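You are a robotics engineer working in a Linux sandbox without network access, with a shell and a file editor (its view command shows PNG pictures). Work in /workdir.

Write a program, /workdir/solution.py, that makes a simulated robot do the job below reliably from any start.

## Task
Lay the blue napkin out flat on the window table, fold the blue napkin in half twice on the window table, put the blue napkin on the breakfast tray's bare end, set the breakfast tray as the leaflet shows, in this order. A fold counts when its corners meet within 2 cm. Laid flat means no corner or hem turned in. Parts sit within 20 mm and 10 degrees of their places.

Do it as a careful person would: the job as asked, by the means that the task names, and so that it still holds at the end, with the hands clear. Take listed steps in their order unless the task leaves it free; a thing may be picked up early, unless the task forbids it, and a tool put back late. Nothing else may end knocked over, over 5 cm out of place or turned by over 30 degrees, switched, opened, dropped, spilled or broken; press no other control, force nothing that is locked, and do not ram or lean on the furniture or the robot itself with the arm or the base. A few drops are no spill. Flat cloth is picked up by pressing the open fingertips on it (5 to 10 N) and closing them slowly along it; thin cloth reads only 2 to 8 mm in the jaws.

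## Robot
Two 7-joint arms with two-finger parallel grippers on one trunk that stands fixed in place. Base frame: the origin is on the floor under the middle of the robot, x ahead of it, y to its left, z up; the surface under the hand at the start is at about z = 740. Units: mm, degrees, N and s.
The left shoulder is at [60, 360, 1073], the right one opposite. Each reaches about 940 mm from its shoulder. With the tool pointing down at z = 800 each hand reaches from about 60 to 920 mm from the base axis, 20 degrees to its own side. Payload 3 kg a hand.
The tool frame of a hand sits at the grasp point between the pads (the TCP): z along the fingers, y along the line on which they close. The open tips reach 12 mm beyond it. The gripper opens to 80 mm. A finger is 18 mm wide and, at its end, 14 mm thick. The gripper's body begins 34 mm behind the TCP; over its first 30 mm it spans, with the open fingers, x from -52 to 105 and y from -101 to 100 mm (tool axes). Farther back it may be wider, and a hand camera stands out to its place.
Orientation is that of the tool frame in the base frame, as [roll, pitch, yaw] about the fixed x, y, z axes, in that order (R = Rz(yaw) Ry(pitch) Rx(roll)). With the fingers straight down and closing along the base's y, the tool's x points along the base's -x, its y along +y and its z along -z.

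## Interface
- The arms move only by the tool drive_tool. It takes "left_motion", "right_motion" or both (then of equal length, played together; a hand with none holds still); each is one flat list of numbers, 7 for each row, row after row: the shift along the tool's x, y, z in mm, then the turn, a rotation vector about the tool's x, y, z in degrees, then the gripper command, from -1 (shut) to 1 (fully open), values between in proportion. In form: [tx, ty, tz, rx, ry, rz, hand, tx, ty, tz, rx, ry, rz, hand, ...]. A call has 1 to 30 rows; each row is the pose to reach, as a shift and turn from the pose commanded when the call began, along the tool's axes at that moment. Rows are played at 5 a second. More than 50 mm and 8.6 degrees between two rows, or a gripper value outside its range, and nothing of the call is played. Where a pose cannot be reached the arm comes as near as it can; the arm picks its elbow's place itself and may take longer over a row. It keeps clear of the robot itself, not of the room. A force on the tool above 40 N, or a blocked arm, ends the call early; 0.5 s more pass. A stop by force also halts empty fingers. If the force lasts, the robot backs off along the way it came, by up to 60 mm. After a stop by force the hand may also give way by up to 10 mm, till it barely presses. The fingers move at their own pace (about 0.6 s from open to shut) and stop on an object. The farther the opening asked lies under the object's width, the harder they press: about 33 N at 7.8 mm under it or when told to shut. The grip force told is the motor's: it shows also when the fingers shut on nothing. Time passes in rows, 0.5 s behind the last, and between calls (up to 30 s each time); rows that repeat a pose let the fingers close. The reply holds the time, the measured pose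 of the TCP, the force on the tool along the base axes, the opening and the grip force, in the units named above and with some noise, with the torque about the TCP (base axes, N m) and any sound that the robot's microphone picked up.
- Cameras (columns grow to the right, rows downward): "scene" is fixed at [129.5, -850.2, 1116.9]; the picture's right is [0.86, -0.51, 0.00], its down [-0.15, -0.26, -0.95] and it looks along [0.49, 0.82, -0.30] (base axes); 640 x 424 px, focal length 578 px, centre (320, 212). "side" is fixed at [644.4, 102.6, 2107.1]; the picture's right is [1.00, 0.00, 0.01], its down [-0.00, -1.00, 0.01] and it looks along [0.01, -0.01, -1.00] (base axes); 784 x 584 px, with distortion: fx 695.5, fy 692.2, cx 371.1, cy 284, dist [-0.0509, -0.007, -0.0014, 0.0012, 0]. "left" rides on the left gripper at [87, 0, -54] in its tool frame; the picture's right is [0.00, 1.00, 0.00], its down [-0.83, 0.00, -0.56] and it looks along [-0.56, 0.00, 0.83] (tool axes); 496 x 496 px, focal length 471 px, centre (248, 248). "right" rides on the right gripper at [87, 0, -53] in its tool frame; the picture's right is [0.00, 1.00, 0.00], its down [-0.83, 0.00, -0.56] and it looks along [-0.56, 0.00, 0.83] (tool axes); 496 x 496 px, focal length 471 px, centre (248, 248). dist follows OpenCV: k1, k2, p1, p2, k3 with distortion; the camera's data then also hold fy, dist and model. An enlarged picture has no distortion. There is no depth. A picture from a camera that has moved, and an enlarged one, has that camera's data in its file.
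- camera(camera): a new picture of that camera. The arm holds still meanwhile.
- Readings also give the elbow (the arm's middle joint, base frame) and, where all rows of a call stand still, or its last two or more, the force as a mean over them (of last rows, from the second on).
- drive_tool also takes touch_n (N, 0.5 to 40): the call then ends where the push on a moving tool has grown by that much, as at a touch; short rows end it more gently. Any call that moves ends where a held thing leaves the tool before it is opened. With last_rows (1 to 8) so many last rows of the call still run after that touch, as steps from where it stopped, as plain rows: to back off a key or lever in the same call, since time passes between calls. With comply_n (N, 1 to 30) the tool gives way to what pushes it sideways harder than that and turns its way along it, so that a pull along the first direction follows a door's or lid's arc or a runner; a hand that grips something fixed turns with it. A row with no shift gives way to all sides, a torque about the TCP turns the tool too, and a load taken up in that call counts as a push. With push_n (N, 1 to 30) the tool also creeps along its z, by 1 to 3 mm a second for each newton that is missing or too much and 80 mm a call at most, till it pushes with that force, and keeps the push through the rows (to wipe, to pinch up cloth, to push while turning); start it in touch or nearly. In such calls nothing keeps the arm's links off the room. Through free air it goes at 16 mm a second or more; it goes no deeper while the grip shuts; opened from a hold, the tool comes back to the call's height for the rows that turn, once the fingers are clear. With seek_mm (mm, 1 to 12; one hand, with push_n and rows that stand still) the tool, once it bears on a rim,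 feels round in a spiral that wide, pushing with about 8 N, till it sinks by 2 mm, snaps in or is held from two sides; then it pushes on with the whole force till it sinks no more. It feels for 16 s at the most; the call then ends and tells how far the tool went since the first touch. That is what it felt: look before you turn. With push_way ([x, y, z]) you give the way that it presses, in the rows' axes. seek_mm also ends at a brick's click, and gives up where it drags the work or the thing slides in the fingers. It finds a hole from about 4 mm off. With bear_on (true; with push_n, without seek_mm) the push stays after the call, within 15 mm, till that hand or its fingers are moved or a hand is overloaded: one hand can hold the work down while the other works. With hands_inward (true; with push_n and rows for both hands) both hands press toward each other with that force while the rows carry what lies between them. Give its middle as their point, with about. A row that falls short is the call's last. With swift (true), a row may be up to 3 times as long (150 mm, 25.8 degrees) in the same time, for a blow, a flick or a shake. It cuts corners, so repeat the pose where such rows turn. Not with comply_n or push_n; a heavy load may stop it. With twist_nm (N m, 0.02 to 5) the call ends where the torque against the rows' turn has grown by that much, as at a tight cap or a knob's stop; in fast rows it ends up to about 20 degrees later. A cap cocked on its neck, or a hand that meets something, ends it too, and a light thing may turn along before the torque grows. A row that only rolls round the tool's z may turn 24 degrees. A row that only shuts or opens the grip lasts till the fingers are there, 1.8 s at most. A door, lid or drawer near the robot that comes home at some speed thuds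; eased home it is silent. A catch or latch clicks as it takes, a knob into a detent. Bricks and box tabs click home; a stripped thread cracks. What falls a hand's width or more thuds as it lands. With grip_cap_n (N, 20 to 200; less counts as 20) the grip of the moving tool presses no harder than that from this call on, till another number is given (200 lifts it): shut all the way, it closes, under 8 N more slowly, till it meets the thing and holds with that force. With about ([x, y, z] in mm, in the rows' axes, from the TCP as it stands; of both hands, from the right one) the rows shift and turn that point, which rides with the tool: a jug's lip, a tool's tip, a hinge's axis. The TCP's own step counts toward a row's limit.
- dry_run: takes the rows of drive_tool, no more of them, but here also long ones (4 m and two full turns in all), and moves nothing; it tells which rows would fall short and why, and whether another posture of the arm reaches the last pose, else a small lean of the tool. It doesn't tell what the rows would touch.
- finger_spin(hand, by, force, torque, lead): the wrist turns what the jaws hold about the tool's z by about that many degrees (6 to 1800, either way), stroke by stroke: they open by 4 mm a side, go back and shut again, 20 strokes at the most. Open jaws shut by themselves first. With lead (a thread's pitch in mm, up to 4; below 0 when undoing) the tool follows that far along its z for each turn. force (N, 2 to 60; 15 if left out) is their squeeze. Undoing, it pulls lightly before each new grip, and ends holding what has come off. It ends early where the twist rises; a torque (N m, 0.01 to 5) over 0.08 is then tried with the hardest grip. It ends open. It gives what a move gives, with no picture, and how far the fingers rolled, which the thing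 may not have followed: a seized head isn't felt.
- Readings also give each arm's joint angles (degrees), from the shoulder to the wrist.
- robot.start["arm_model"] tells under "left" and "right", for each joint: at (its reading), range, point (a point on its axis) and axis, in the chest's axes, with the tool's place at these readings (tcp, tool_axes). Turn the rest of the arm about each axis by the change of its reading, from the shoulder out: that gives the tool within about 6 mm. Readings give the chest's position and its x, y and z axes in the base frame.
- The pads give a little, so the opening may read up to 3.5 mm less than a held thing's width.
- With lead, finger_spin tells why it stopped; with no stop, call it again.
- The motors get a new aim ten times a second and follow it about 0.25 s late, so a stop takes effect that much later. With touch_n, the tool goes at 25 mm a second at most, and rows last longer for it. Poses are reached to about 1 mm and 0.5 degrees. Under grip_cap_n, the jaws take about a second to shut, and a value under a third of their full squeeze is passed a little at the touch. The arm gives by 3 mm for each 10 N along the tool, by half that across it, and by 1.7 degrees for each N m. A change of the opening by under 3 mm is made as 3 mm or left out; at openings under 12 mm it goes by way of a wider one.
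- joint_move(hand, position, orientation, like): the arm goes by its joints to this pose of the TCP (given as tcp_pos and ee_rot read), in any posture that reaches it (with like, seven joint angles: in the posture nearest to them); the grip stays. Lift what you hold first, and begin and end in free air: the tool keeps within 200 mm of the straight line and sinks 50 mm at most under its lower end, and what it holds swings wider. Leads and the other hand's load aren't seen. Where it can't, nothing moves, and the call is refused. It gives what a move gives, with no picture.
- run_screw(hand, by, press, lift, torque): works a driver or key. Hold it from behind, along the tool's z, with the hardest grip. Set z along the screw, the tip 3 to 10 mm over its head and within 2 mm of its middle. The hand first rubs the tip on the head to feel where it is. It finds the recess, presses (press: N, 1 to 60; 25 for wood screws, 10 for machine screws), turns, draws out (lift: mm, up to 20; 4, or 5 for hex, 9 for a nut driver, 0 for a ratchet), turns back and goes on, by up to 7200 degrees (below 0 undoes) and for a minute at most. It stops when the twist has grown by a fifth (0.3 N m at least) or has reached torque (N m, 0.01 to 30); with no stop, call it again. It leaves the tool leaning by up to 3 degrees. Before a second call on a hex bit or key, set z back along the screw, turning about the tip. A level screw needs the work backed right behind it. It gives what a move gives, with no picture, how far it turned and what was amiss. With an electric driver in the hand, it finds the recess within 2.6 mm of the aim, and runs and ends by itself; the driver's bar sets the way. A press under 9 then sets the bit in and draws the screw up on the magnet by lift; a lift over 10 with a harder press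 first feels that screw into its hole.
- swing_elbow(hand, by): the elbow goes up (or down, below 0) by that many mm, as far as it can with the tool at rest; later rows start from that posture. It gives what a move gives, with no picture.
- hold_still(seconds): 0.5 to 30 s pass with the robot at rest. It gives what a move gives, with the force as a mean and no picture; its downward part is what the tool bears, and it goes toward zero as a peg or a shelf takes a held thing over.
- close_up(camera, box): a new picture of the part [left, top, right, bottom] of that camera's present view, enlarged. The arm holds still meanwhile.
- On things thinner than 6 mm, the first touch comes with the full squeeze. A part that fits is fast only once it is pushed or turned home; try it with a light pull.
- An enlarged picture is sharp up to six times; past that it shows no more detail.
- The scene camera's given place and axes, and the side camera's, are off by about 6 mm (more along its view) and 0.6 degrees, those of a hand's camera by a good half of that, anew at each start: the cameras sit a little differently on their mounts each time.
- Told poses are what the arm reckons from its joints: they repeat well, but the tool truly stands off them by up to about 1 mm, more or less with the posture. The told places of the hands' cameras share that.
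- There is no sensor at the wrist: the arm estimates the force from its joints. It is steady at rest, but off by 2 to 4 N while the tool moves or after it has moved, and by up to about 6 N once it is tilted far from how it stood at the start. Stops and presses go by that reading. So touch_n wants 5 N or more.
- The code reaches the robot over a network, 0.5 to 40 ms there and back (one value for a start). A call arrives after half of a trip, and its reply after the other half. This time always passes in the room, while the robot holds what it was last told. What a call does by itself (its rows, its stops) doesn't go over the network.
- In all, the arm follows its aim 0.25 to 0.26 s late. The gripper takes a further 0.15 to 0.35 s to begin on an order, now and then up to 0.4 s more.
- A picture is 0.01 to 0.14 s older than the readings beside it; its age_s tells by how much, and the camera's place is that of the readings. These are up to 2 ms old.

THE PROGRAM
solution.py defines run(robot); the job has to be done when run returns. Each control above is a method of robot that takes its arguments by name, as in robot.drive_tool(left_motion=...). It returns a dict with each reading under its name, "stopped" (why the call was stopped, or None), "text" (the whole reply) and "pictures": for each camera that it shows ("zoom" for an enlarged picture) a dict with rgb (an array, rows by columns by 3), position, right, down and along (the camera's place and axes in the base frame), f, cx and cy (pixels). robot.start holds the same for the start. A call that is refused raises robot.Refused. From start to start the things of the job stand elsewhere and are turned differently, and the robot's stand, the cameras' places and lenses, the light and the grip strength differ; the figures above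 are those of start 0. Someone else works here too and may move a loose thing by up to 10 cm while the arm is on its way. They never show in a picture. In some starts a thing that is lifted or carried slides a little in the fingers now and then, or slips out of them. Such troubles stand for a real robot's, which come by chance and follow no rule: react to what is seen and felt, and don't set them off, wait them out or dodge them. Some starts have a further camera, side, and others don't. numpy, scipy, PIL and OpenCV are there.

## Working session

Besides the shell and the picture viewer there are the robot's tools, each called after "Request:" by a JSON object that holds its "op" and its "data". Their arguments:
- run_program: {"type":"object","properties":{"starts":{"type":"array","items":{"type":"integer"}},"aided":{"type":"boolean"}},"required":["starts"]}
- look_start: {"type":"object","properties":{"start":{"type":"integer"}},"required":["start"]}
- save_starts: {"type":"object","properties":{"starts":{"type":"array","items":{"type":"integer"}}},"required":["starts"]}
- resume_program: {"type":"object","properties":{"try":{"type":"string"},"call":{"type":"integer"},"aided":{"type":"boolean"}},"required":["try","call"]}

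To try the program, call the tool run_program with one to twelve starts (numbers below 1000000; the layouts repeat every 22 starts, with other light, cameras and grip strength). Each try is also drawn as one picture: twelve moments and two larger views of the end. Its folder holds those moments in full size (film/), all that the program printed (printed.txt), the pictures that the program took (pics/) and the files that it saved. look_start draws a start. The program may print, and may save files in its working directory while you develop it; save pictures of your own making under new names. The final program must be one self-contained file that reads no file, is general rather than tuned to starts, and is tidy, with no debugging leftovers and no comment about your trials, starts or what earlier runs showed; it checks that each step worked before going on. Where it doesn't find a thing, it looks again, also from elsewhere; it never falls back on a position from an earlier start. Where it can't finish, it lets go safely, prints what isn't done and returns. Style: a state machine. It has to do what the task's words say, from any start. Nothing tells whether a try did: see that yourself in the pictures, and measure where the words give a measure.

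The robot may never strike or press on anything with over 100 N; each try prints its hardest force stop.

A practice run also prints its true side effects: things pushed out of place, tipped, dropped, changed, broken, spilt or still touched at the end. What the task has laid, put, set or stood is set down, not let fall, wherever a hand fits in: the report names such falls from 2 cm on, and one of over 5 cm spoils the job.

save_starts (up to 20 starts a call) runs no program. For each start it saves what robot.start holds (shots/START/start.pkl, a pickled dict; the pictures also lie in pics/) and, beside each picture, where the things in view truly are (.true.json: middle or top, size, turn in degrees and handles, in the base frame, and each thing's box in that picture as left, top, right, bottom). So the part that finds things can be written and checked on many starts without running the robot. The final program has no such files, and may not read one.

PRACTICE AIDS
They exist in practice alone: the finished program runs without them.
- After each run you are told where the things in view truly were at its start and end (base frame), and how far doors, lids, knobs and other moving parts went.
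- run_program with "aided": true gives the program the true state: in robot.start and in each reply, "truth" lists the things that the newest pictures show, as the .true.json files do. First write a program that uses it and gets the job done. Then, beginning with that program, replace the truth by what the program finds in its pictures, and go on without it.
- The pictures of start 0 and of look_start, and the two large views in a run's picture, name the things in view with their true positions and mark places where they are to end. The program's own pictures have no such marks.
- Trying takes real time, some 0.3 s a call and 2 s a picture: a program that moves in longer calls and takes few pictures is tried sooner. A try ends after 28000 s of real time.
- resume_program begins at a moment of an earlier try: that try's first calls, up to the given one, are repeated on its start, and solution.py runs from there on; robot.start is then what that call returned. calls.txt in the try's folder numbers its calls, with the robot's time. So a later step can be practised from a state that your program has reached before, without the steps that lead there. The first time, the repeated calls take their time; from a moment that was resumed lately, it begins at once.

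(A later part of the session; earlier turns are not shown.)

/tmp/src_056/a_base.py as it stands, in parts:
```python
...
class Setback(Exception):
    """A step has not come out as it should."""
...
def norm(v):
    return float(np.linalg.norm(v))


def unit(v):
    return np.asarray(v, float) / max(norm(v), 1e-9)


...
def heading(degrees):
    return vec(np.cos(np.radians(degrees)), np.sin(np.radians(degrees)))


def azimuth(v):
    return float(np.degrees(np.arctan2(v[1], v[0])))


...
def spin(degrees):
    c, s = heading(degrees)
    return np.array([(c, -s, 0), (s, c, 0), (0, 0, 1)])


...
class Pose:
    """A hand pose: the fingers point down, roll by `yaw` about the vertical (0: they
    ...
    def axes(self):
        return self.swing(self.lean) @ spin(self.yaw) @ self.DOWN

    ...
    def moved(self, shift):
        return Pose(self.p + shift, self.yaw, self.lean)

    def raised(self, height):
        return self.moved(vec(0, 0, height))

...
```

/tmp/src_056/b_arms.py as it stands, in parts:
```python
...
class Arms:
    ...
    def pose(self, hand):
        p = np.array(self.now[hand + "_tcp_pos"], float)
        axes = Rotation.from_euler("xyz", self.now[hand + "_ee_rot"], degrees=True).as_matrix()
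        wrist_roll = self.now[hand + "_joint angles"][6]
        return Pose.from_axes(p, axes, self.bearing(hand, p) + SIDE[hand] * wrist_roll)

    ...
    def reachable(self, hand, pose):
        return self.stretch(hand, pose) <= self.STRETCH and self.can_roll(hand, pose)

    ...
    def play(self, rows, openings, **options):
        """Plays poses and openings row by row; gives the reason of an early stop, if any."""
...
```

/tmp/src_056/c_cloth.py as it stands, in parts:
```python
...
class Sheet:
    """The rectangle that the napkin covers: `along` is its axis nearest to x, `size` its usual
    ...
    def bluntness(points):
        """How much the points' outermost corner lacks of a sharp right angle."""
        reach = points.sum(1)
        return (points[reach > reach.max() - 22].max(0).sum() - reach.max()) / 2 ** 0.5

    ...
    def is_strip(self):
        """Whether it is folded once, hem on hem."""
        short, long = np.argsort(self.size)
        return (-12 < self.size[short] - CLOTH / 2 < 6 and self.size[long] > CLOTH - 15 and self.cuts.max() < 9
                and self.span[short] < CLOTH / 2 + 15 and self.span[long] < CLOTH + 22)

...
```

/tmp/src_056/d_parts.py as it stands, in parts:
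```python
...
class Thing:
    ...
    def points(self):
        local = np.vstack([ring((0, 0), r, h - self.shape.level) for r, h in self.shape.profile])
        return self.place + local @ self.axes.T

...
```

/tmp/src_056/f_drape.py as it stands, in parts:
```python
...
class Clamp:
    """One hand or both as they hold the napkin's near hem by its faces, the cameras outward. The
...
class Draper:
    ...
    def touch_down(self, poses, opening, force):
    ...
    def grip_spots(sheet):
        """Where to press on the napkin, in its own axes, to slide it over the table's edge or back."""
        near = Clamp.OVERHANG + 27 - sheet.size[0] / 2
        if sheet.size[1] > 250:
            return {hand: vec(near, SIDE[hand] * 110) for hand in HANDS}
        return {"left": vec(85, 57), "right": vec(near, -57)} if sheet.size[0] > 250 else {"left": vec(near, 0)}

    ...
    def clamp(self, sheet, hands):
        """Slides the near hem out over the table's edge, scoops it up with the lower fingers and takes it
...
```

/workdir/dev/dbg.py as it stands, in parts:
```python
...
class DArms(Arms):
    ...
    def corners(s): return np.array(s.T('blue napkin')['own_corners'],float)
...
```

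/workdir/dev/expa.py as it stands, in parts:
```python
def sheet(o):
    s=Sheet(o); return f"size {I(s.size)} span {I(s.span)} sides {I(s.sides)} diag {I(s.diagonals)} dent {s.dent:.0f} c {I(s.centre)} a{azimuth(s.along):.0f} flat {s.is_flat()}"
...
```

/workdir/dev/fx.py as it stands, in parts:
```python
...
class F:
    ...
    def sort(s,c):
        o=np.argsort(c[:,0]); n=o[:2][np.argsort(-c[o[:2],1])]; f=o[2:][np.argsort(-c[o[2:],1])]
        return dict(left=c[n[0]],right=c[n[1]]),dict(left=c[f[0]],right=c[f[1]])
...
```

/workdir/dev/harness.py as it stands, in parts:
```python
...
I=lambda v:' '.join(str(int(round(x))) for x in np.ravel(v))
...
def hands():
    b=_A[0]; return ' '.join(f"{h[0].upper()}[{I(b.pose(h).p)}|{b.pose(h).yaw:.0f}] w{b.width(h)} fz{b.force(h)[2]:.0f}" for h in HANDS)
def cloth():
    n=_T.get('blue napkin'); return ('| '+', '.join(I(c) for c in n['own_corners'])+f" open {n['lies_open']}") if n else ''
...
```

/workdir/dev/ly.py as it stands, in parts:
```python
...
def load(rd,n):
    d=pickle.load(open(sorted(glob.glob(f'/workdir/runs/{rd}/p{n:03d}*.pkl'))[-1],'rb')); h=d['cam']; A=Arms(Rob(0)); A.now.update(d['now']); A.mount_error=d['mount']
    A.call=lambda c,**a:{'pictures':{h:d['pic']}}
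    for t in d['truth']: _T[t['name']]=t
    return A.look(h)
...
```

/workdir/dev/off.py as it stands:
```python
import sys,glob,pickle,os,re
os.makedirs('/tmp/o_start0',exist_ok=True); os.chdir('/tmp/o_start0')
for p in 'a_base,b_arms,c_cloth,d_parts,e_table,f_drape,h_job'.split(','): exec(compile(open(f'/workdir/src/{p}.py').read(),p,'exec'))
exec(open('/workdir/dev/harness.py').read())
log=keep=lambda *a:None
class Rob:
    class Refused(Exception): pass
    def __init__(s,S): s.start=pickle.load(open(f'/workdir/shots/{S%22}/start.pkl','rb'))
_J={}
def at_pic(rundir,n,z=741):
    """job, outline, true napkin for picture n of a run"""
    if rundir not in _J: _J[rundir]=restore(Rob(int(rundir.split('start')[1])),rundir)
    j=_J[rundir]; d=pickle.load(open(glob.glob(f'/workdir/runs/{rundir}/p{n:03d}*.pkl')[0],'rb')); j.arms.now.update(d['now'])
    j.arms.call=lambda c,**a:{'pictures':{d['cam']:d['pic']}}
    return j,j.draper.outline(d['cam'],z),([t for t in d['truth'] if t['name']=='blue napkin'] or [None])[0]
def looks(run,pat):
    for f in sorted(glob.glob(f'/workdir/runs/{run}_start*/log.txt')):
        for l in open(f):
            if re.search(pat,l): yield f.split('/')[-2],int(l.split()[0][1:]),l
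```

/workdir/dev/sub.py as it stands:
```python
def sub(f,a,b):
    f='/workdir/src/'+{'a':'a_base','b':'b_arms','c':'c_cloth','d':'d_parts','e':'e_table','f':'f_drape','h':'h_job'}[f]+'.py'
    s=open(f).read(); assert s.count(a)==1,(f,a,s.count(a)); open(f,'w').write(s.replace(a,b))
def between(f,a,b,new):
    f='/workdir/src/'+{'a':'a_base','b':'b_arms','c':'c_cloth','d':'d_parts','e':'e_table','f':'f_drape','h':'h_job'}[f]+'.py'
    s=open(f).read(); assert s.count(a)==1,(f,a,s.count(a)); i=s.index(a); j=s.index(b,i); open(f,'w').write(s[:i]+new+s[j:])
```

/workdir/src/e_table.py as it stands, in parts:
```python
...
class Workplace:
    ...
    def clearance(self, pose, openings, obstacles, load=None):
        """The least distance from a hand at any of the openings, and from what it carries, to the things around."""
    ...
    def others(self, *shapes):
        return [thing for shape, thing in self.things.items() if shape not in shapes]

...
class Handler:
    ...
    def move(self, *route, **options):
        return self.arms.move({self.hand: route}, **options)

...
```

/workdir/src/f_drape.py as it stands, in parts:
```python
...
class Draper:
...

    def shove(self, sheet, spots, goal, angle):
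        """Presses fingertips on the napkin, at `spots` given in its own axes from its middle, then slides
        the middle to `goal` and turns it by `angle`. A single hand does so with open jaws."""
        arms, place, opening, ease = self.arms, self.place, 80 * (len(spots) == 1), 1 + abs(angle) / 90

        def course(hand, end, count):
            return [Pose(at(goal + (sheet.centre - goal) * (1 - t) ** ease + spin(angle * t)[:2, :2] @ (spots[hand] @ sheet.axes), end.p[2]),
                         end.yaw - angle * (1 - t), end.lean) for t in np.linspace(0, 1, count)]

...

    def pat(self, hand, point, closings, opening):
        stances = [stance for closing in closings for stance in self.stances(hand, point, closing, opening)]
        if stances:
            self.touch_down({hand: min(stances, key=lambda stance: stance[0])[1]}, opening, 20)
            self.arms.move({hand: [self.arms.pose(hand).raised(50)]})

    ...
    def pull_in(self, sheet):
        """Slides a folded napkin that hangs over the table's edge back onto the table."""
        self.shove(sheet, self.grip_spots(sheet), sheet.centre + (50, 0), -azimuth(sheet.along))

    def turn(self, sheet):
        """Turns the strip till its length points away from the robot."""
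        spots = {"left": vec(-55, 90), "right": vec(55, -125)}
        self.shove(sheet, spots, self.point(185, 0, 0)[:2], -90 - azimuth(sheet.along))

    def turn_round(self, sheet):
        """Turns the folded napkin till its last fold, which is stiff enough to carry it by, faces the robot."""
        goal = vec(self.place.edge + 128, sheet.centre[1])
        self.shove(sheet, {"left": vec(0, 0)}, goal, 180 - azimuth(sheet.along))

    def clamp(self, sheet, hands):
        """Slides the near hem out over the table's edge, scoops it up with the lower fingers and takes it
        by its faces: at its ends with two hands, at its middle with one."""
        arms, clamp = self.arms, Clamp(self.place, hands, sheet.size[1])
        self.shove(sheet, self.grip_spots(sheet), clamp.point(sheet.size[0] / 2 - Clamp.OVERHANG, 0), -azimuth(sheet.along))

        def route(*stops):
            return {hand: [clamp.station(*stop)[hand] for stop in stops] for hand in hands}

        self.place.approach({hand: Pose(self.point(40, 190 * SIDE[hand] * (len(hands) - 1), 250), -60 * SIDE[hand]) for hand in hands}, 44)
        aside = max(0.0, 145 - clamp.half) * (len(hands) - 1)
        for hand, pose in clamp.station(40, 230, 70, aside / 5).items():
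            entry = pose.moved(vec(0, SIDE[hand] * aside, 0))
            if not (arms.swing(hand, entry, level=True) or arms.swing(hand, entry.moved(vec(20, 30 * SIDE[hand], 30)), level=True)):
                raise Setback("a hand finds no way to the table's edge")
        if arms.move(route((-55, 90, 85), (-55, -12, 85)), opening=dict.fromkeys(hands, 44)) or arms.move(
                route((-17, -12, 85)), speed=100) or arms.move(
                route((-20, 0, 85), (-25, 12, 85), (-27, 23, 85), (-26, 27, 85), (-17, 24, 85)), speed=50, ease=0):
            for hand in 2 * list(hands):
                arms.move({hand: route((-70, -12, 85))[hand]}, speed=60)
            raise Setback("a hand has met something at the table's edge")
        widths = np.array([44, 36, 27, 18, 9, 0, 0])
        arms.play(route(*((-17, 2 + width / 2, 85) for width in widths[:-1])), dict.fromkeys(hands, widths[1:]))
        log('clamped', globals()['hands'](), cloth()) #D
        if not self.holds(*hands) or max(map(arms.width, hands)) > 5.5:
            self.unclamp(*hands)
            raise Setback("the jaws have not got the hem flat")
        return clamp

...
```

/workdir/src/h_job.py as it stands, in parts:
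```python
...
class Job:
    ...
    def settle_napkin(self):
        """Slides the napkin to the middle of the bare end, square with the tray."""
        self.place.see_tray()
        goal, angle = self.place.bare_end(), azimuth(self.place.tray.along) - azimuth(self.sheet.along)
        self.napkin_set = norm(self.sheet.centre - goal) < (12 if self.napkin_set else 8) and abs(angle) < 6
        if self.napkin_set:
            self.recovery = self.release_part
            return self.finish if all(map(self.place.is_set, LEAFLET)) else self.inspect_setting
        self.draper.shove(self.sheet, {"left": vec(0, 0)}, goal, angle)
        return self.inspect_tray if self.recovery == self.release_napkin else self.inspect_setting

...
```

```bash
cd /workdir; cat dev/harness.py | head -70; grep -n -E "LOOK 1|shove|SETBACK" runs/056_start240/log.txt | cut -c1-260 | head -12; python - <<'E'
import json
d=json.load(open('/workdir/shots/20/pics/000_scene.true.json')) if False else None
import glob
print(glob.glob('/workdir/shots/20/*'), glob.glob('/workdir/shots/20/pics/*'))
E
```

```text
import os,pickle,time
_f=open('log.txt','a'); _A=[None]; _n=[0]; _T={}
START=int(os.getcwd().split('start')[-1]) if 'start' in os.getcwd() else 0
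I=lambda v:' '.join(str(int(round(x))) for x in np.ravel(v))
TN={'bowl':'coffee bowl','egg cup':'egg cup','egg':'boiled egg','butter pot':'butter pot','lid':'butter pot lid'}
def show(t):
    if t is None: return 'none'
    s=f"{t.shape.name}[{I(t.place)} t{norm(t.tilt):.0f} s{t.score:.2f}"; tr=_T.get(TN.get(t.shape.name))
    if tr: s+=f" err {' '.join(f'{x:.1f}' for x in t.at_height(t.shape.height/2)-tr['centre'])} T{tr['tilt']}"
    return s+']'
_same=[None,0]
def log(*a):
    if a[0]=='SETBACK':
        if isinstance(a[1],(ValueError,LookupError)):
            import traceback; print('EXC',''.join(traceback.format_exception(a[1]))[-900:],file=_f,flush=True)
        key=(str(a[1]),round(_A[0].now['clock']/3)); _same[:]=key,(_same[1]+1 if key==_same[0] else 0)
        if _same[1]>2: raise SystemExit('stuck')
    b=_A[0]; print(f"#{_n[0]} {b.now['clock']:.0f}s",*a,file=_f,flush=True)
def hands():
    b=_A[0]; return ' '.join(f"{h[0].upper()}[{I(b.pose(h).p)}|{b.pose(h).yaw:.0f}] w{b.width(h)} fz{b.force(h)[2]:.0f}" for h in HANDS)
def cloth():
    n=_T.get('blue napkin'); return ('| '+', '.join(I(c) for c in n['own_corners'])+f" open {n['lies_open']}") if n else ''
def true_corners(): return np.array(_T['blue napkin']['own_corners'],float)
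def save(name,rgb): cv2.imwrite(f'{name}{_n[0]:03d}.png',np.ascontiguousarray(rgb[...,::-1]))
_fixed={}
def zoom(P,half,c='scene'):
    b=_A[0]
    if c not in _fixed: _fixed[c]=(b.robot.start.get('pictures') or {}).get(c) or b.call('camera',camera=c)['pictures'][c]
    k=View(_fixed[c]); u=k.pixels(P); r=half*k.scale(np.array(P,float)); W,H=k.size
    try: b.call('close_up',camera=c,box=[int(v) for v in[max(0,u[0]-r),max(0,u[1]-r),min(W,u[0]+r),min(H,u[1]+r)]])
    except b.robot.Refused: pass
_call=Arms.call; _init=Arms.__init__
def init(s,robot):
    _init(s,robot); _A[0]=s
    for t in robot.start.get('truth') or []: _T[t['name']]=t
def call(s,control,**a):
    r=_call(s,control,**a); _n[0]+=1
    for t in r.get('truth') or []: _T[t['name']]=t
    if r.get('stopped') and 'as much as was asked' not in r['stopped']: log('  STOP',r['stopped'],hands())
    if control=='drive_tool':
        extra=[l for l in r['text'].split('\n') if not l.startswith(('clock','left_','right_','chest','left joints','right joints','stopped','stops so far'))]
        if extra: log('  NOTE',extra)
    for k,p in (r.get('pictures') or {}).items():
        pickle.dump(dict(pic=p,truth=list(_T.values()),cam=a.get('camera'),mount=dict(s.mount_error),now={k:v for k,v in s.now.items() if k not in('pictures','truth','arm_model','text')}),open(f'p{_n[0]:03d}_{k}.pkl','wb'))
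    return r
Arms.call=call; Arms.__init__=init
def keep(o,v):
    im=o.sample(v.rgb); im[~o.seen]//=3; im[o.mask&~ndimage.binary_erosion(o.mask)]=(255,0,0); save('o',im)
def gaps():
    if 'blue napkin' not in _T: return ''
    c=true_corners(); return I(sorted(norm(c[i]-c[j]) for i in range(4) for j in range(i)))
def sheet_text(s): return f"size {I(s.size)} span {I(s.span)} sides {I(s.sides)} diag {I(s.diagonals)} cuts {I(s.flaws if s.size.min()>300 else s.cuts)} dent {s.dent:.0f} c {I(s.centre)} a{azimuth(s.along):.0f} flat {s.is_flat()} gaps {gaps()}"
LIMIT=260
def dev_stop(job,name):
    return name in('take_hem','take_corner') and job.arms.now['clock']>LIMIT
def restore(robot,rundir):
    """A Job whose survey is taken from an earlier run's pictures."""
    import glob
    job=Job(robot); w=job.place; a=job.arms
    fn=f'/workdir/runs/{rundir}/survey.pkl'
    if not os.path.exists(fn):
        fs=sorted(glob.glob(f'/workdir/runs/{rundir}/p*.pkl')); ds=[pickle.load(open(f,'rb')) for f in fs[:14]]
        k=[i for i,d in enumerate(ds) if d['cam']=='right'][1]+1
        d=ds[k]; a.mount_error=d['mount']
        def view(d,h):
            ax=Rotation.from_euler('xyz',d['now'][h+'_ee_rot'],degrees=True).as_matrix(); return View(d['pic'],ax@d['mount'][h])
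        v=view(d,'left'); w.tray=Tray(v); w.middle,w.far=w.tray.low[1]-200,w.tray.high[0]+35; w.edge=float([l for l in open(f'/workdir/runs/{rundir}/log.txt') if 'survey edge' in l][0].split()[4]); v=view([x for x,f in zip(ds,fs) if 'zoom' in f][0],'right')
        th=tell_apart([s.search(v,w.zones()[0].low,w.zones()[0].high,TABLE+6) for s in (BOWL,CUP,EGG,POT,LID)])
        pickle.dump((d['mount'],w.tray.__dict__,w.edge,w.middle,w.far,{s.name:(t.state,t.score) for s,t in th.items()}),open(fn,'wb'))
    a.mount_error,td,w.edge,w.middle,w.far,th=pickle.load(open(fn,'rb'))
25:#77 138s shove ['587 73 755 -90 0 0', '587 -147 755 60 0 0']
26:#81 146s shoved L[554 73 754|-90] w0.0 fz8 R[554 -146 753|60] w0.0 fz10 | 503 -199 743, 504 124 726, 833 129 741, 834 -201 741 open 0.97
33:#102 193s LOOK 1 size 162 332 span 169 336 sides 327 155 333 160 diag 364 368 cuts 5 2 2 0 dent 5 c 630 -31 a-2 flat False gaps 4 5 327 330 332 335 short 2 | 543 -193 745, 549 134 741, 550 139 741, 541 -196 744 open 0.51
35:#127 235s SETBACK the hands cannot get at the napkin L[490 266 1100|-0] w80.0 fz1 R[559 -177 795|88] w0.0 fz-2
36:#129 239s LOOK 1 size 162 332 span 168 336 sides 327 155 333 160 diag 364 368 cuts 6 2 1 0 dent 4 c 631 -31 a-2 flat False gaps 3 4 327 330 331 334 short 1 | 544 -193 745, 550 134 741, 552 138 741, 543 -196 744 open 0.51
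38:#154 282s SETBACK the hands cannot get at the napkin L[491 265 1100|-0] w80.0 fz-1 R[560 -177 795|88] w0.0 fz0
39:#156 286s LOOK 1 size 162 331 span 169 336 sides 326 155 333 160 diag 363 367 cuts 6 2 2 -1 dent 5 c 634 -31 a-2 flat False gaps 2 4 327 329 331 333 short 1 | 547 -193 745, 552 134 741, 553 138 741, 546 -195 744 open 0.51
41:#182 332s SETBACK the hands cannot get at the napkin L[492 265 1100|0] w80.0 fz-0 R[563 -176 796|88] w0.0 fz-0
42:#184 336s LOOK 1 size 161 331 span 166 335 sides 325 155 332 159 diag 363 366 cuts 5 2 2 0 dent 4 c 637 -31 a-2 flat False gaps 2 4 326 328 330 332 short 1 | 549 -192 745, 556 134 741, 556 138 741, 548 -194 744 open 0.51
62:#252 471s SETBACK the pinch has missed the napkin L[729 -16 774|-56] w0.0 fz1 R[472 -366 1120|0] w80.0 fz-1
66:#259 481s SETBACK the pinch has missed the napkin L[719 -26 772|-54] w0.0 fz-1 R[472 -366 1120|0] w80.0 fz-0
70:#266 491s SETBACK the pinch has missed the napkin L[722 7 773|-28] w0.0 fz1 R[472 -366 1120|0] w80.0 fz-0
['/workdir/shots/20/start.pkl', '/workdir/shots/20/pics'] ['/workdir/shots/20/pics/000_scene.png', '/workdir/shots/20/pics/000_left.json', '/workdir/shots/20/pics/000_left.png', '/workdir/shots/20/pics/000_side.true.json', '/workdir/shots/20/pics/000_scene.json', '/workdir/shots/20/pics/000_scene.true.json', '/workdir/shots/20/pics/000_right.true.json', '/workdir/shots/20/pics/000_right.png', '/workdir/shots/20/pics/000_left.true.json', '/workdir/shots/20/pics/000_side.json', '/workdir/shots/20/pics/000_right.json', '/workdir/shots/20/pics/000_side.png']
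```

```bash
cd /workdir; python - <<'E'
exec(open('/workdir/dev/sub.py').read())
between('f','    def shove(self, sheet, spots, goal, angle):','    def pat(self','''    def courses(self, sheet, spots, goal, angle):
        """The poses of hands that press on the napkin at `spots`, given in its own axes from its middle,
        while the middle slides to `goal` and it turns by `angle`; None if the hands have no room for that."""
        arms, place, opening, ease = self.arms, self.place, 80 * (len(spots) == 1), 1 + abs(angle) / 90

        def course(hand, end, count):
            offset = spots[hand] @ sheet.axes
            return [Pose(at(goal + (sheet.centre - goal) * (1 - t) ** ease + spin(angle * t)[:2, :2] @ offset, end.p[2]),
                         end.yaw - angle * (1 - t), end.lean) for t in np.linspace(0, 1, count)]

        def feasible(hand, end):
            return all(arms.reachable(hand, pose.moved(6 * pose.axes[:, 2]))
                       and place.clearance(pose, [opening], place.others()) > 4 for pose in course(hand, end, 4)[:-1])

        choices = []
        for hand, spot in spots.items():
            point = goal + spin(angle)[:2, :2] @ (spot @ sheet.axes)
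            stances = [stance for way in range(0, 180, 90 if opening else 30)
                       for stance in self.stances(hand, point, heading(way), opening, -angle)[::1 if opening else 2]]
            choices.append([(cost, course(hand, end, 4)) for cost, end in stances if feasible(hand, end)])
        for choice in sorted(itertools.product(*choices), key=lambda choice: sum(cost for cost, _ in choice)):
            ways = [poses for _, poses in choice]
            if opening or all(map(arms.apart, *ways)):
                count = 3 + int(max(abs(angle) / 6.5, *(norm(poses[-1].p - poses[0].p) / 11 for poses in ways)))
                return {hand: course(hand, poses[-1], count) for hand, poses in zip(spots, ways)}
        return None

    def shove(self, sheet, angle, *plans):
        """Slides the napkin under the fingertips and turns it by `angle`, by the first of the plans, each
        of spots and a goal, that there is room for. A single hand does so with open jaws."""
        courses = next(filter(None, (self.courses(sheet, spots, goal, angle) for spots, goal in plans)), None)
        if courses is None:
            raise Setback("the hands cannot get at the napkin")
        log('shove', [I([*c[0].p, c[0].yaw, *c[0].lean]) for c in courses.values()]) #D
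        arms, opening = self.arms, 80 * (len(courses) == 1)
        self.touch_down({hand: poses[0] for hand, poses in courses.items()}, opening, self.PRESS)
        rows = {hand: [pose.moved(arms.pose(hand).p - poses[0].p) for pose in poses[1:]] for hand, poses in courses.items()}
        arms.play(rows, {hand: [opening] * len(poses) for hand, poses in rows.items()}, push_n=self.PRESS)
        log('shoved', hands(), cloth()) #D
        arms.move({hand: [arms.pose(hand).raised(50)] for hand in courses})

''')
sub('f','self.shove(sheet, self.grip_spots(sheet), sheet.centre + (50, 0), -azimuth(sheet.along))','self.shove(sheet, -azimuth(sheet.along), (self.grip_spots(sheet), sheet.centre + (50, 0)))')
sub('f','self.shove(sheet, {"left": vec(0, 0)}, goal, 180 - azimuth(sheet.along))','self.shove(sheet, 180 - azimuth(sheet.along), ({"left": vec(0, 0)}, goal))')
sub('f','''        self.shove(sheet, self.grip_spots(sheet), clamp.point(sheet.size[0] / 2 - Clamp.OVERHANG, 0), -azimuth(sheet.along))''','''        goal = clamp.point(sheet.size[0] / 2 - Clamp.OVERHANG, 0)
        self.shove(sheet, -azimuth(sheet.along), (self.grip_spots(sheet), goal))''')
sub('h','self.draper.shove(self.sheet, {"left": vec(0, 0)}, goal, angle)','self.draper.shove(self.sheet, angle, ({"left": vec(0, 0)}, goal))')
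sub('f','''        self.shove(sheet, spots, self.point(185, 0, 0)[:2], -90 - azimuth(sheet.along))''','''        self.shove(sheet, -90 - azimuth(sheet.along), (spots, self.point(185, 0, 0)[:2]))''')
E
cat > /tmp/t4.py <<'E'
exec(open('/workdir/dev/off.py').read())
import time,types
j,o,t=at_pic('056_start240',129); s=Sheet(o); d=j.draper
print(j.place.edge,j.place.lane,j.place.middle,[ (t.shape.name,I(t.place)) for t in j.place.others()])
for L,R in [((-55,90),(55,-125)),((-55,125),(55,-90)),((-55,110),(55,-110)),((-30,130),(30,-100)),((-60,140),(60,-70)),((0,140),(0,-110)),((0,135),(55,-125)),((-55,135),(55,-135))]:
  r=[]
  for g in [(185,0),(185,25),(200,0),(172,0)]:
    t0=time.time(); c=d.courses(s,{'left':vec(*L),'right':vec(*R)},d.point(*g,0)[:2],-90-azimuth(s.along)); r.append((bool(c),round(time.time()-t0,1)))
  print(L,R,r)
E
python /tmp/t4.py
```

```text
524.8 -36.170669676070176 -48.0 [('bowl', '759 -327 814'), ('egg cup', '790 -516 781'), ('egg', '714 -422 776'), ('butter pot', '573 -249 779'), ('lid', '630 -407 762')]
(-55, 90) (55, -125) [(False, 0.3), (True, 0.2), (False, 0.2), (True, 0.3)]
(-55, 125) (55, -90) [(False, 0.2), (False, 0.2), (False, 0.2), (False, 0.2)]
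(-55, 110) (55, -110) [(False, 0.2), (True, 0.2), (False, 0.2), (False, 0.3)]
(-30, 130) (30, -100) [(False, 0.2), (False, 0.2), (False, 0.2), (False, 0.2)]
(-60, 140) (60, -70) [(False, 0.2), (False, 0.2), (False, 0.2), (False, 0.2)]
(0, 140) (0, -110) [(False, 0.2), (False, 0.2), (False, 0.2), (False, 0.2)]
(0, 135) (55, -125) [(False, 0.2), (False, 0.2), (False, 0.2), (False, 0.3)]
(-55, 135) (55, -135) [(False, 0.2), (False, 0.2), (False, 0.2), (False, 0.2)]
```

```bash
cd /workdir; cat > /tmp/t4.py <<'E'
exec(open('/workdir/dev/off.py').read())
import time,types
seen=set()
for run in ('056','054','053','052','051','050'):
  for rd,n,l in looks(run,'LOOK 1 size 1'):
    S=int(rd.split('start')[1])%22
    if S in seen: continue
    try: j,o,t=at_pic(rd,n)
    except Exception as e: continue
    s=Sheet(o); d=j.draper
    if not s.is_strip(): continue
    seen.add(S); out=[]
    for L,R in [((-55,90),(55,-125)),((-55,75),(60,-135)),((-60,70),(60,-110)),((55,90),(-55,-125)),((55,125),(-55,-110))]:
      out.append(''.join('X' if d.courses(s,{'left':vec(*L),'right':vec(*R)},d.point(*g,0)[:2],-90-azimuth(s.along)) else '.' for g in [(185,0),(175,0),(185,25),(175,25),(175,45)]))
    print(S,I([j.place.middle,j.place.lane]),I(s.centre),' '.join(out),flush=True)
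E
python /tmp/t4.py
```

```text
10 104 112 625 120 XXXXX XXXXX XXXXX ...X. .....
11 102 110 627 110 XXXXX XXXXX XXXXX .X.X. .....
12 54 62 644 46 XXXXX XXXXX XXXXX ..... .....
14 52 60 621 65 XXXXX XXXXX XXXXX ..... .....
17 154 162 629 151 XXXXX XXXXX XXXXX ..... .....
18 52 60 623 67 XXXXX XXXXX XXXXX ..... .....
20 -48 -36 630 -31 .XXXX XXXXX XXXXX ..... .....
1 51 59 638 49 XXXXX XXXXX XXXXX ..... .....
2 -46 -38 630 -36 XXXXX XXXXX XXXXX ..... .....
16 154 175 631 177 XXXXX XXXXX XXXXX ..... .....
13 150 158 624 143 XXXXX XXXXX XXXXX X.XXX .....
0 106 119 637 116 XXXXX XXXXX XXXXX ..... .....
3 54 62 630 63 XXXXX XXXXX XXXXX ..... .....
5 104 112 633 112 XXXXX XXXXX XXXXX ..... .....
6 53 60 627 59 XXXXX XXXXX XXXXX ..... .....
8 52 60 631 63 XXXXX XXXXX XXXXX ..... .....
9 154 162 624 164 XXXXX XXXXX XXXXX .X.XX ....X
15 152 159 632 150 XXXXX XXXXX XXXXX ..... .....
21 102 110 631 108 XXXXX XXXXX XXXXX ..... .....
7 52 60 622 63 XXXXX XXXXX XXXXX ....X .....
4 152 162 627 164 XXXXX XXXXX XXXXX ..... .....
19 52 74 638 82 XXXXX XXXXX XXXXX ..... .....
```

```bash
cd /workdir; cat > /tmp/t5.py <<'E'
exec(open('/workdir/dev/off.py').read())
R=[]
for run in ('056','054','053','052'):
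  for rd,n,l in looks(run,'LOOK 0 size 3'):
    try: j,o,t=at_pic(rd,n)
    except Exception as e: continue
    s=Sheet(o)
    if s.size.min()<CLOTH-10 or not s.whole or t is None or o.points[:,0].min()<j.place.edge: continue
    T=np.array(t['own_corners'],float)
    ways = np.array([(-1, -1), (1, -1), (1, 1), (-1, 1)])
    row=[]
    for i,w in enumerate(ways):
        k=np.argmin(np.hypot(*(T[:,:2]-s.corners[i]).T)); dd=(s.corners[i]-T[k,:2])@unit(w@s.axes)
        row.append((s.cuts[i],s.bluntness(s.local*w),dd,T[k,2]-740))
    R.append((rd,n,np.array(row),min(s.sides),s.dent,np.ptp(s.diagonals),t['lies_open']))
pickle.dump(R,open('/tmp/R5.pkl','wb'))
E
python /tmp/t5.py; python - <<'E'
import pickle,numpy as np
R=pickle.load(open('/tmp/R5.pkl','rb')); print(len(R))
A=np.vstack([r[2] for r in R])
# tucked: true corner further in than outline tip by >5
tuck=(A[:,2]-A[:,0]>6)
print('corners',len(A),'tucked',tuck.sum())
for lo,hi in[(0,5),(5,7.4),(7.4,9),(9,11),(11,14),(14,99)]:
    m=(A[:,1]>=lo)&(A[:,1]<hi); print('blunt',lo,hi,m.sum(),'tucked',(m&tuck).sum(),'true in',np.round(np.percentile(A[m,2],[10,50,90,100])) if m.any() else '', 'tucked depth',np.round(np.sort(A[m&tuck,2]))[-8:])
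def acc(cn,cf,bn,bf,sd=22,dent=14,dg=22):
    ok=[r for r in R if r[2][[0,3],0].max()<cn and r[2][[1,2],0].max()<cf and r[2][[0,3],1].max()<bn and r[2][[1,2],1].max()<bf and r[3]>325-sd and r[4]<dent and r[5]<dg]
    return len(ok),np.round(sorted(r[2][:,2].max() for r in ok)[-6:]),min(r[6] for r in ok)
for a in[(12,12,7.4,7.4),(14,14,7.4,7.4),(14,17,7.4,7.4),(14,17,9,9),(15,17,9,9,26,16,26),(17,17,9,9,26,16,26),(17,20,10,10,30,18,30),(99,99,99,99,99,99,99)]: print(a,acc(*a))
E
```

```text
88
corners 352 tucked 31
blunt 0 5 261 tucked 14 true in [-5. -0.  7. 40.] tucked depth [13. 13. 23. 28. 29. 31. 37. 40.]
blunt 5 7.4 51 tucked 0 true in [-2.  5. 11. 14.] tucked depth []
blunt 7.4 9 13 tucked 1 true in [-0. 10. 14. 16.] tucked depth [12.]
blunt 9 11 6 tucked 1 true in [ 8. 10. 32. 49.] tucked depth [49.]
blunt 11 14 1 tucked 0 true in [17. 17. 17. 17.] tucked depth []
blunt 14 99 20 tucked 15 true in [16. 69. 75. 84.] tucked depth [71. 74. 74. 74. 75. 75. 75. 84.]
(12, 12, 7.4, 7.4) (39, array([11., 11., 11., 12., 13., 13.]), 0.95)
(14, 14, 7.4, 7.4) (43, array([11., 11., 12., 12., 13., 13.]), 0.95)
(14, 17, 7.4, 7.4) (46, array([11., 12., 12., 13., 13., 13.]), 0.95)
(14, 17, 9, 9) (52, array([12., 12., 13., 13., 13., 23.]), 0.95)
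(15, 17, 9, 9, 26, 16, 26) (55, array([13., 13., 13., 13., 23., 31.]), 0.95)
(17, 17, 9, 9, 26, 16, 26) (57, array([13., 13., 14., 14., 23., 31.]), 0.94)
(17, 20, 10, 10, 30, 18, 30) (61, array([14., 14., 14., 23., 29., 31.]), 0.94)
(99, 99, 99, 99, 99, 99, 99) (88, array([74., 74., 75., 75., 75., 84.]), 0.92)
```

```bash
cd /workdir; python - <<'E'
import pickle,numpy as np
R=pickle.load(open('/tmp/R5.pkl','rb'))
for r in R:
    if 14<r[2][:,2].max()<50: print(r[0],r[1],'cuts',np.round(r[2][:,0]),'bl',np.round(r[2][:,1]),'true',np.round(r[2][:,2]),'z',r[2][:,3],round(r[3]),round(r[4]),round(r[5]),r[6])
E
```

```text
056_start230 636 cuts [6. 9. 4. 7.] bl [4. 1. 3. 9.] true [ 4. 23. -2.  5.] z [ 1. 22.  1.  3.] 310 14 6 0.96
056_start231 305 cuts [ 3. 17.  3. 17.] bl [2. 7. 4. 4.] true [ 3. 11. -5. 16.] z [7. 1. 1. 4.] 307 14 28 0.95
056_start234 170 cuts [ 8.  0. 16.  1.] bl [6. 6. 3. 1.] true [ 6. -0. 31. -4.] z [1. 2. 1. 1.] 315 15 23 0.96
054_start222 473 cuts [ 7. 16.  2. 20.] bl [ 2.  7.  2. 25.] true [-0. 11.  2. 19.] z [ 4.  1.  3. 29.] 309 16 28 0.96
054_start226 80 cuts [ 2. 11.  3.  5.] bl [ 2. 17.  2.  4.] true [-4. 16. -2.  4.] z [1. 1. 1. 4.] 308 11 10 0.99
054_start226 101 cuts [ 5. 11.  1.  5.] bl [ 4. 16.  2.  4.] true [-3. 15. -4.  5.] z [1. 1. 1. 6.] 308 9 10 0.98
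053_start13 74 cuts [ 6.  2. -0. 24.] bl [ 6.  1.  3. 24.] true [ 4. 13. -4. 23.] z [ 2. 17.  1. 24.] 307 20 20 0.97
053_start13 365 cuts [19.  0.  4.  8.] bl [11.  1.  6.  3.] true [17.  4.  1. 10.] z [ 1. 11.  1. 12.] 301 14 14 0.95
053_start21 61 cuts [28. -1.  4. -2.] bl [9. 2. 2. 1.] true [49. -6.  0. -6.] z [1. 1. 1. 1.] 286 27 34 0.93
053_start21 70 cuts [21.  1.  4. -3.] bl [5. 4. 2. 1.] true [40. -4.  0. -7.] z [1. 1. 1. 1.] 299 20 25 0.93
053_start21 79 cuts [19.  2.  4. -2.] bl [4. 4. 2. 1.] true [37. -4.  0. -6.] z [1. 1. 1. 1.] 302 18 23 0.94
053_start67 506 cuts [13.  3.  7.  1.] bl [8. 2. 5. 2.] true [16. 28.  8. -4.] z [17.  1. 14.  1.] 295 13 16 0.95
053_start67 515 cuts [ 3.  5.  6. -1.] bl [6. 3. 5. 1.] true [ 5. 29.  7. -5.] z [12.  1. 14.  1.] 295 10 6 0.95
```

```bash
cd /workdir; cat /tmp/t3.py; python - <<'E'
import numpy as np
R=np.load('/tmp/R.npy',allow_pickle=True); print(R.shape); print(np.round(R[:3].astype(float),1))
E
```

```text
exec(open('/workdir/dev/off.py').read())
def C(l):
    m=re.search(r'\| (.*) open',l); return np.array([[float(x) for x in c.split()] for c in m.group(1).split(',')])
ways=np.array([(-1,-1),(1,-1),(1,1),(-1,1)]); R=[]
for run in '051 053 054 056'.split():
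  for f in sorted(glob.glob(f'/workdir/runs/{run}_start*/log.txt')):
    rd=f.split('/')[-2]; L=open(f).read().split('\n')
    for i,l in enumerate(L):
        if ' back L[' not in l: continue
        cl=[x for x in L[:i] if ' clamped ' in x][-1]; nx=[x for x in L[i:] if ' LOOK ' in x]; pv=[x for x in L[:i] if ' LOOK ' in x][-1]
        if not nx: continue
        k=int(nx[0].split()[3])
        try: j,o,t=at_pic(rd,int(pv.split()[0][1:]))
        except Exception: continue
        s=Sheet(o); c0,c1,c2=C(cl),C(l),C(nx[0]); H,H1=([np.array([float(x) for x in m.split()]) for m in re.findall(r'\[([-\d ]+)\|',q)] for q in (cl,l))
        est=[np.array([float(x) for x in re.search(r'corner \w+ ([-\d ]+) tip',x).group(1).split()]) for x in L[:i] if re.search(r's corner (left|right)',x)][-2:]
        o_=np.argsort(c0[:,0]); near=o_[:2][np.argsort(-c0[o_[:2],1])]; far=o_[2:][np.argsort(-c0[o_[2:],1])]; tc=np.array(t['own_corners'],float)
        for h,ci in ((0,3),(1,0)):
            if k==2 and h==1: continue
            P=s.local*ways[ci]; d=P.sum(1); box=P[d>d.max()-22].max(0)*ways[ci]; tip=P[np.argmax(d)]*ways[ci]; rc=s.corners[ci]@s.axes.T
            n=[near[h]] if k==1 else near; fa=[far[h]] if k==1 else far; sg=np.array([1,1-2*h])
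            R.append((k,h,*((tip-rc)*sg),*((box-rc)*sg),*((tc[n,:2].mean(0)@s.axes.T-rc)*sg),*((c0[n,:2].mean(0)-H[h][:2])*sg),*((c2[n,:2].mean(0)-H1[h][:2])*sg),*((c2[fa,:2].mean(0)-est[h])*sg),*((c2[n,:2].mean(0)-c2[fa,:2].mean(0))*sg),s.size[1],int(run),*((est[h]-H1[h][:2])*sg)))
np.save('/tmp/R.npy',np.array(R))
(115, 20)
[[ 1.000e+00  0.000e+00 -1.000e-01 -5.000e-01 -1.100e+00  1.900e+00
  -4.100e+00  7.000e-01 -9.000e+00  1.200e+01 -1.000e+01  1.600e+01
  -4.000e+00 -1.000e+00  0.000e+00 -1.000e+00  3.268e+02  5.100e+01
  -6.000e+00  1.800e+01]
 [ 1.000e+00  1.000e+00  5.600e+00 -2.400e+00  3.200e+00 -1.600e+00
  -1.400e+00  5.000e-01 -8.000e+00  1.500e+01 -1.000e+01  2.000e+01
  -3.000e+00  5.000e+00 -1.000e+00 -3.000e+00  3.268e+02  5.100e+01
  -6.000e+00  1.800e+01]
 [ 2.000e+00  0.000e+00  2.900e+00 -4.000e-01  5.000e-01  3.000e-01
  -4.600e+00  2.000e+00 -1.050e+01  1.700e+01 -1.900e+01  2.000e+01
  -2.000e+00 -1.500e+00 -1.000e+01  3.500e+00  1.613e+02  5.100e+01
  -7.000e+00  1.800e+01]]
```

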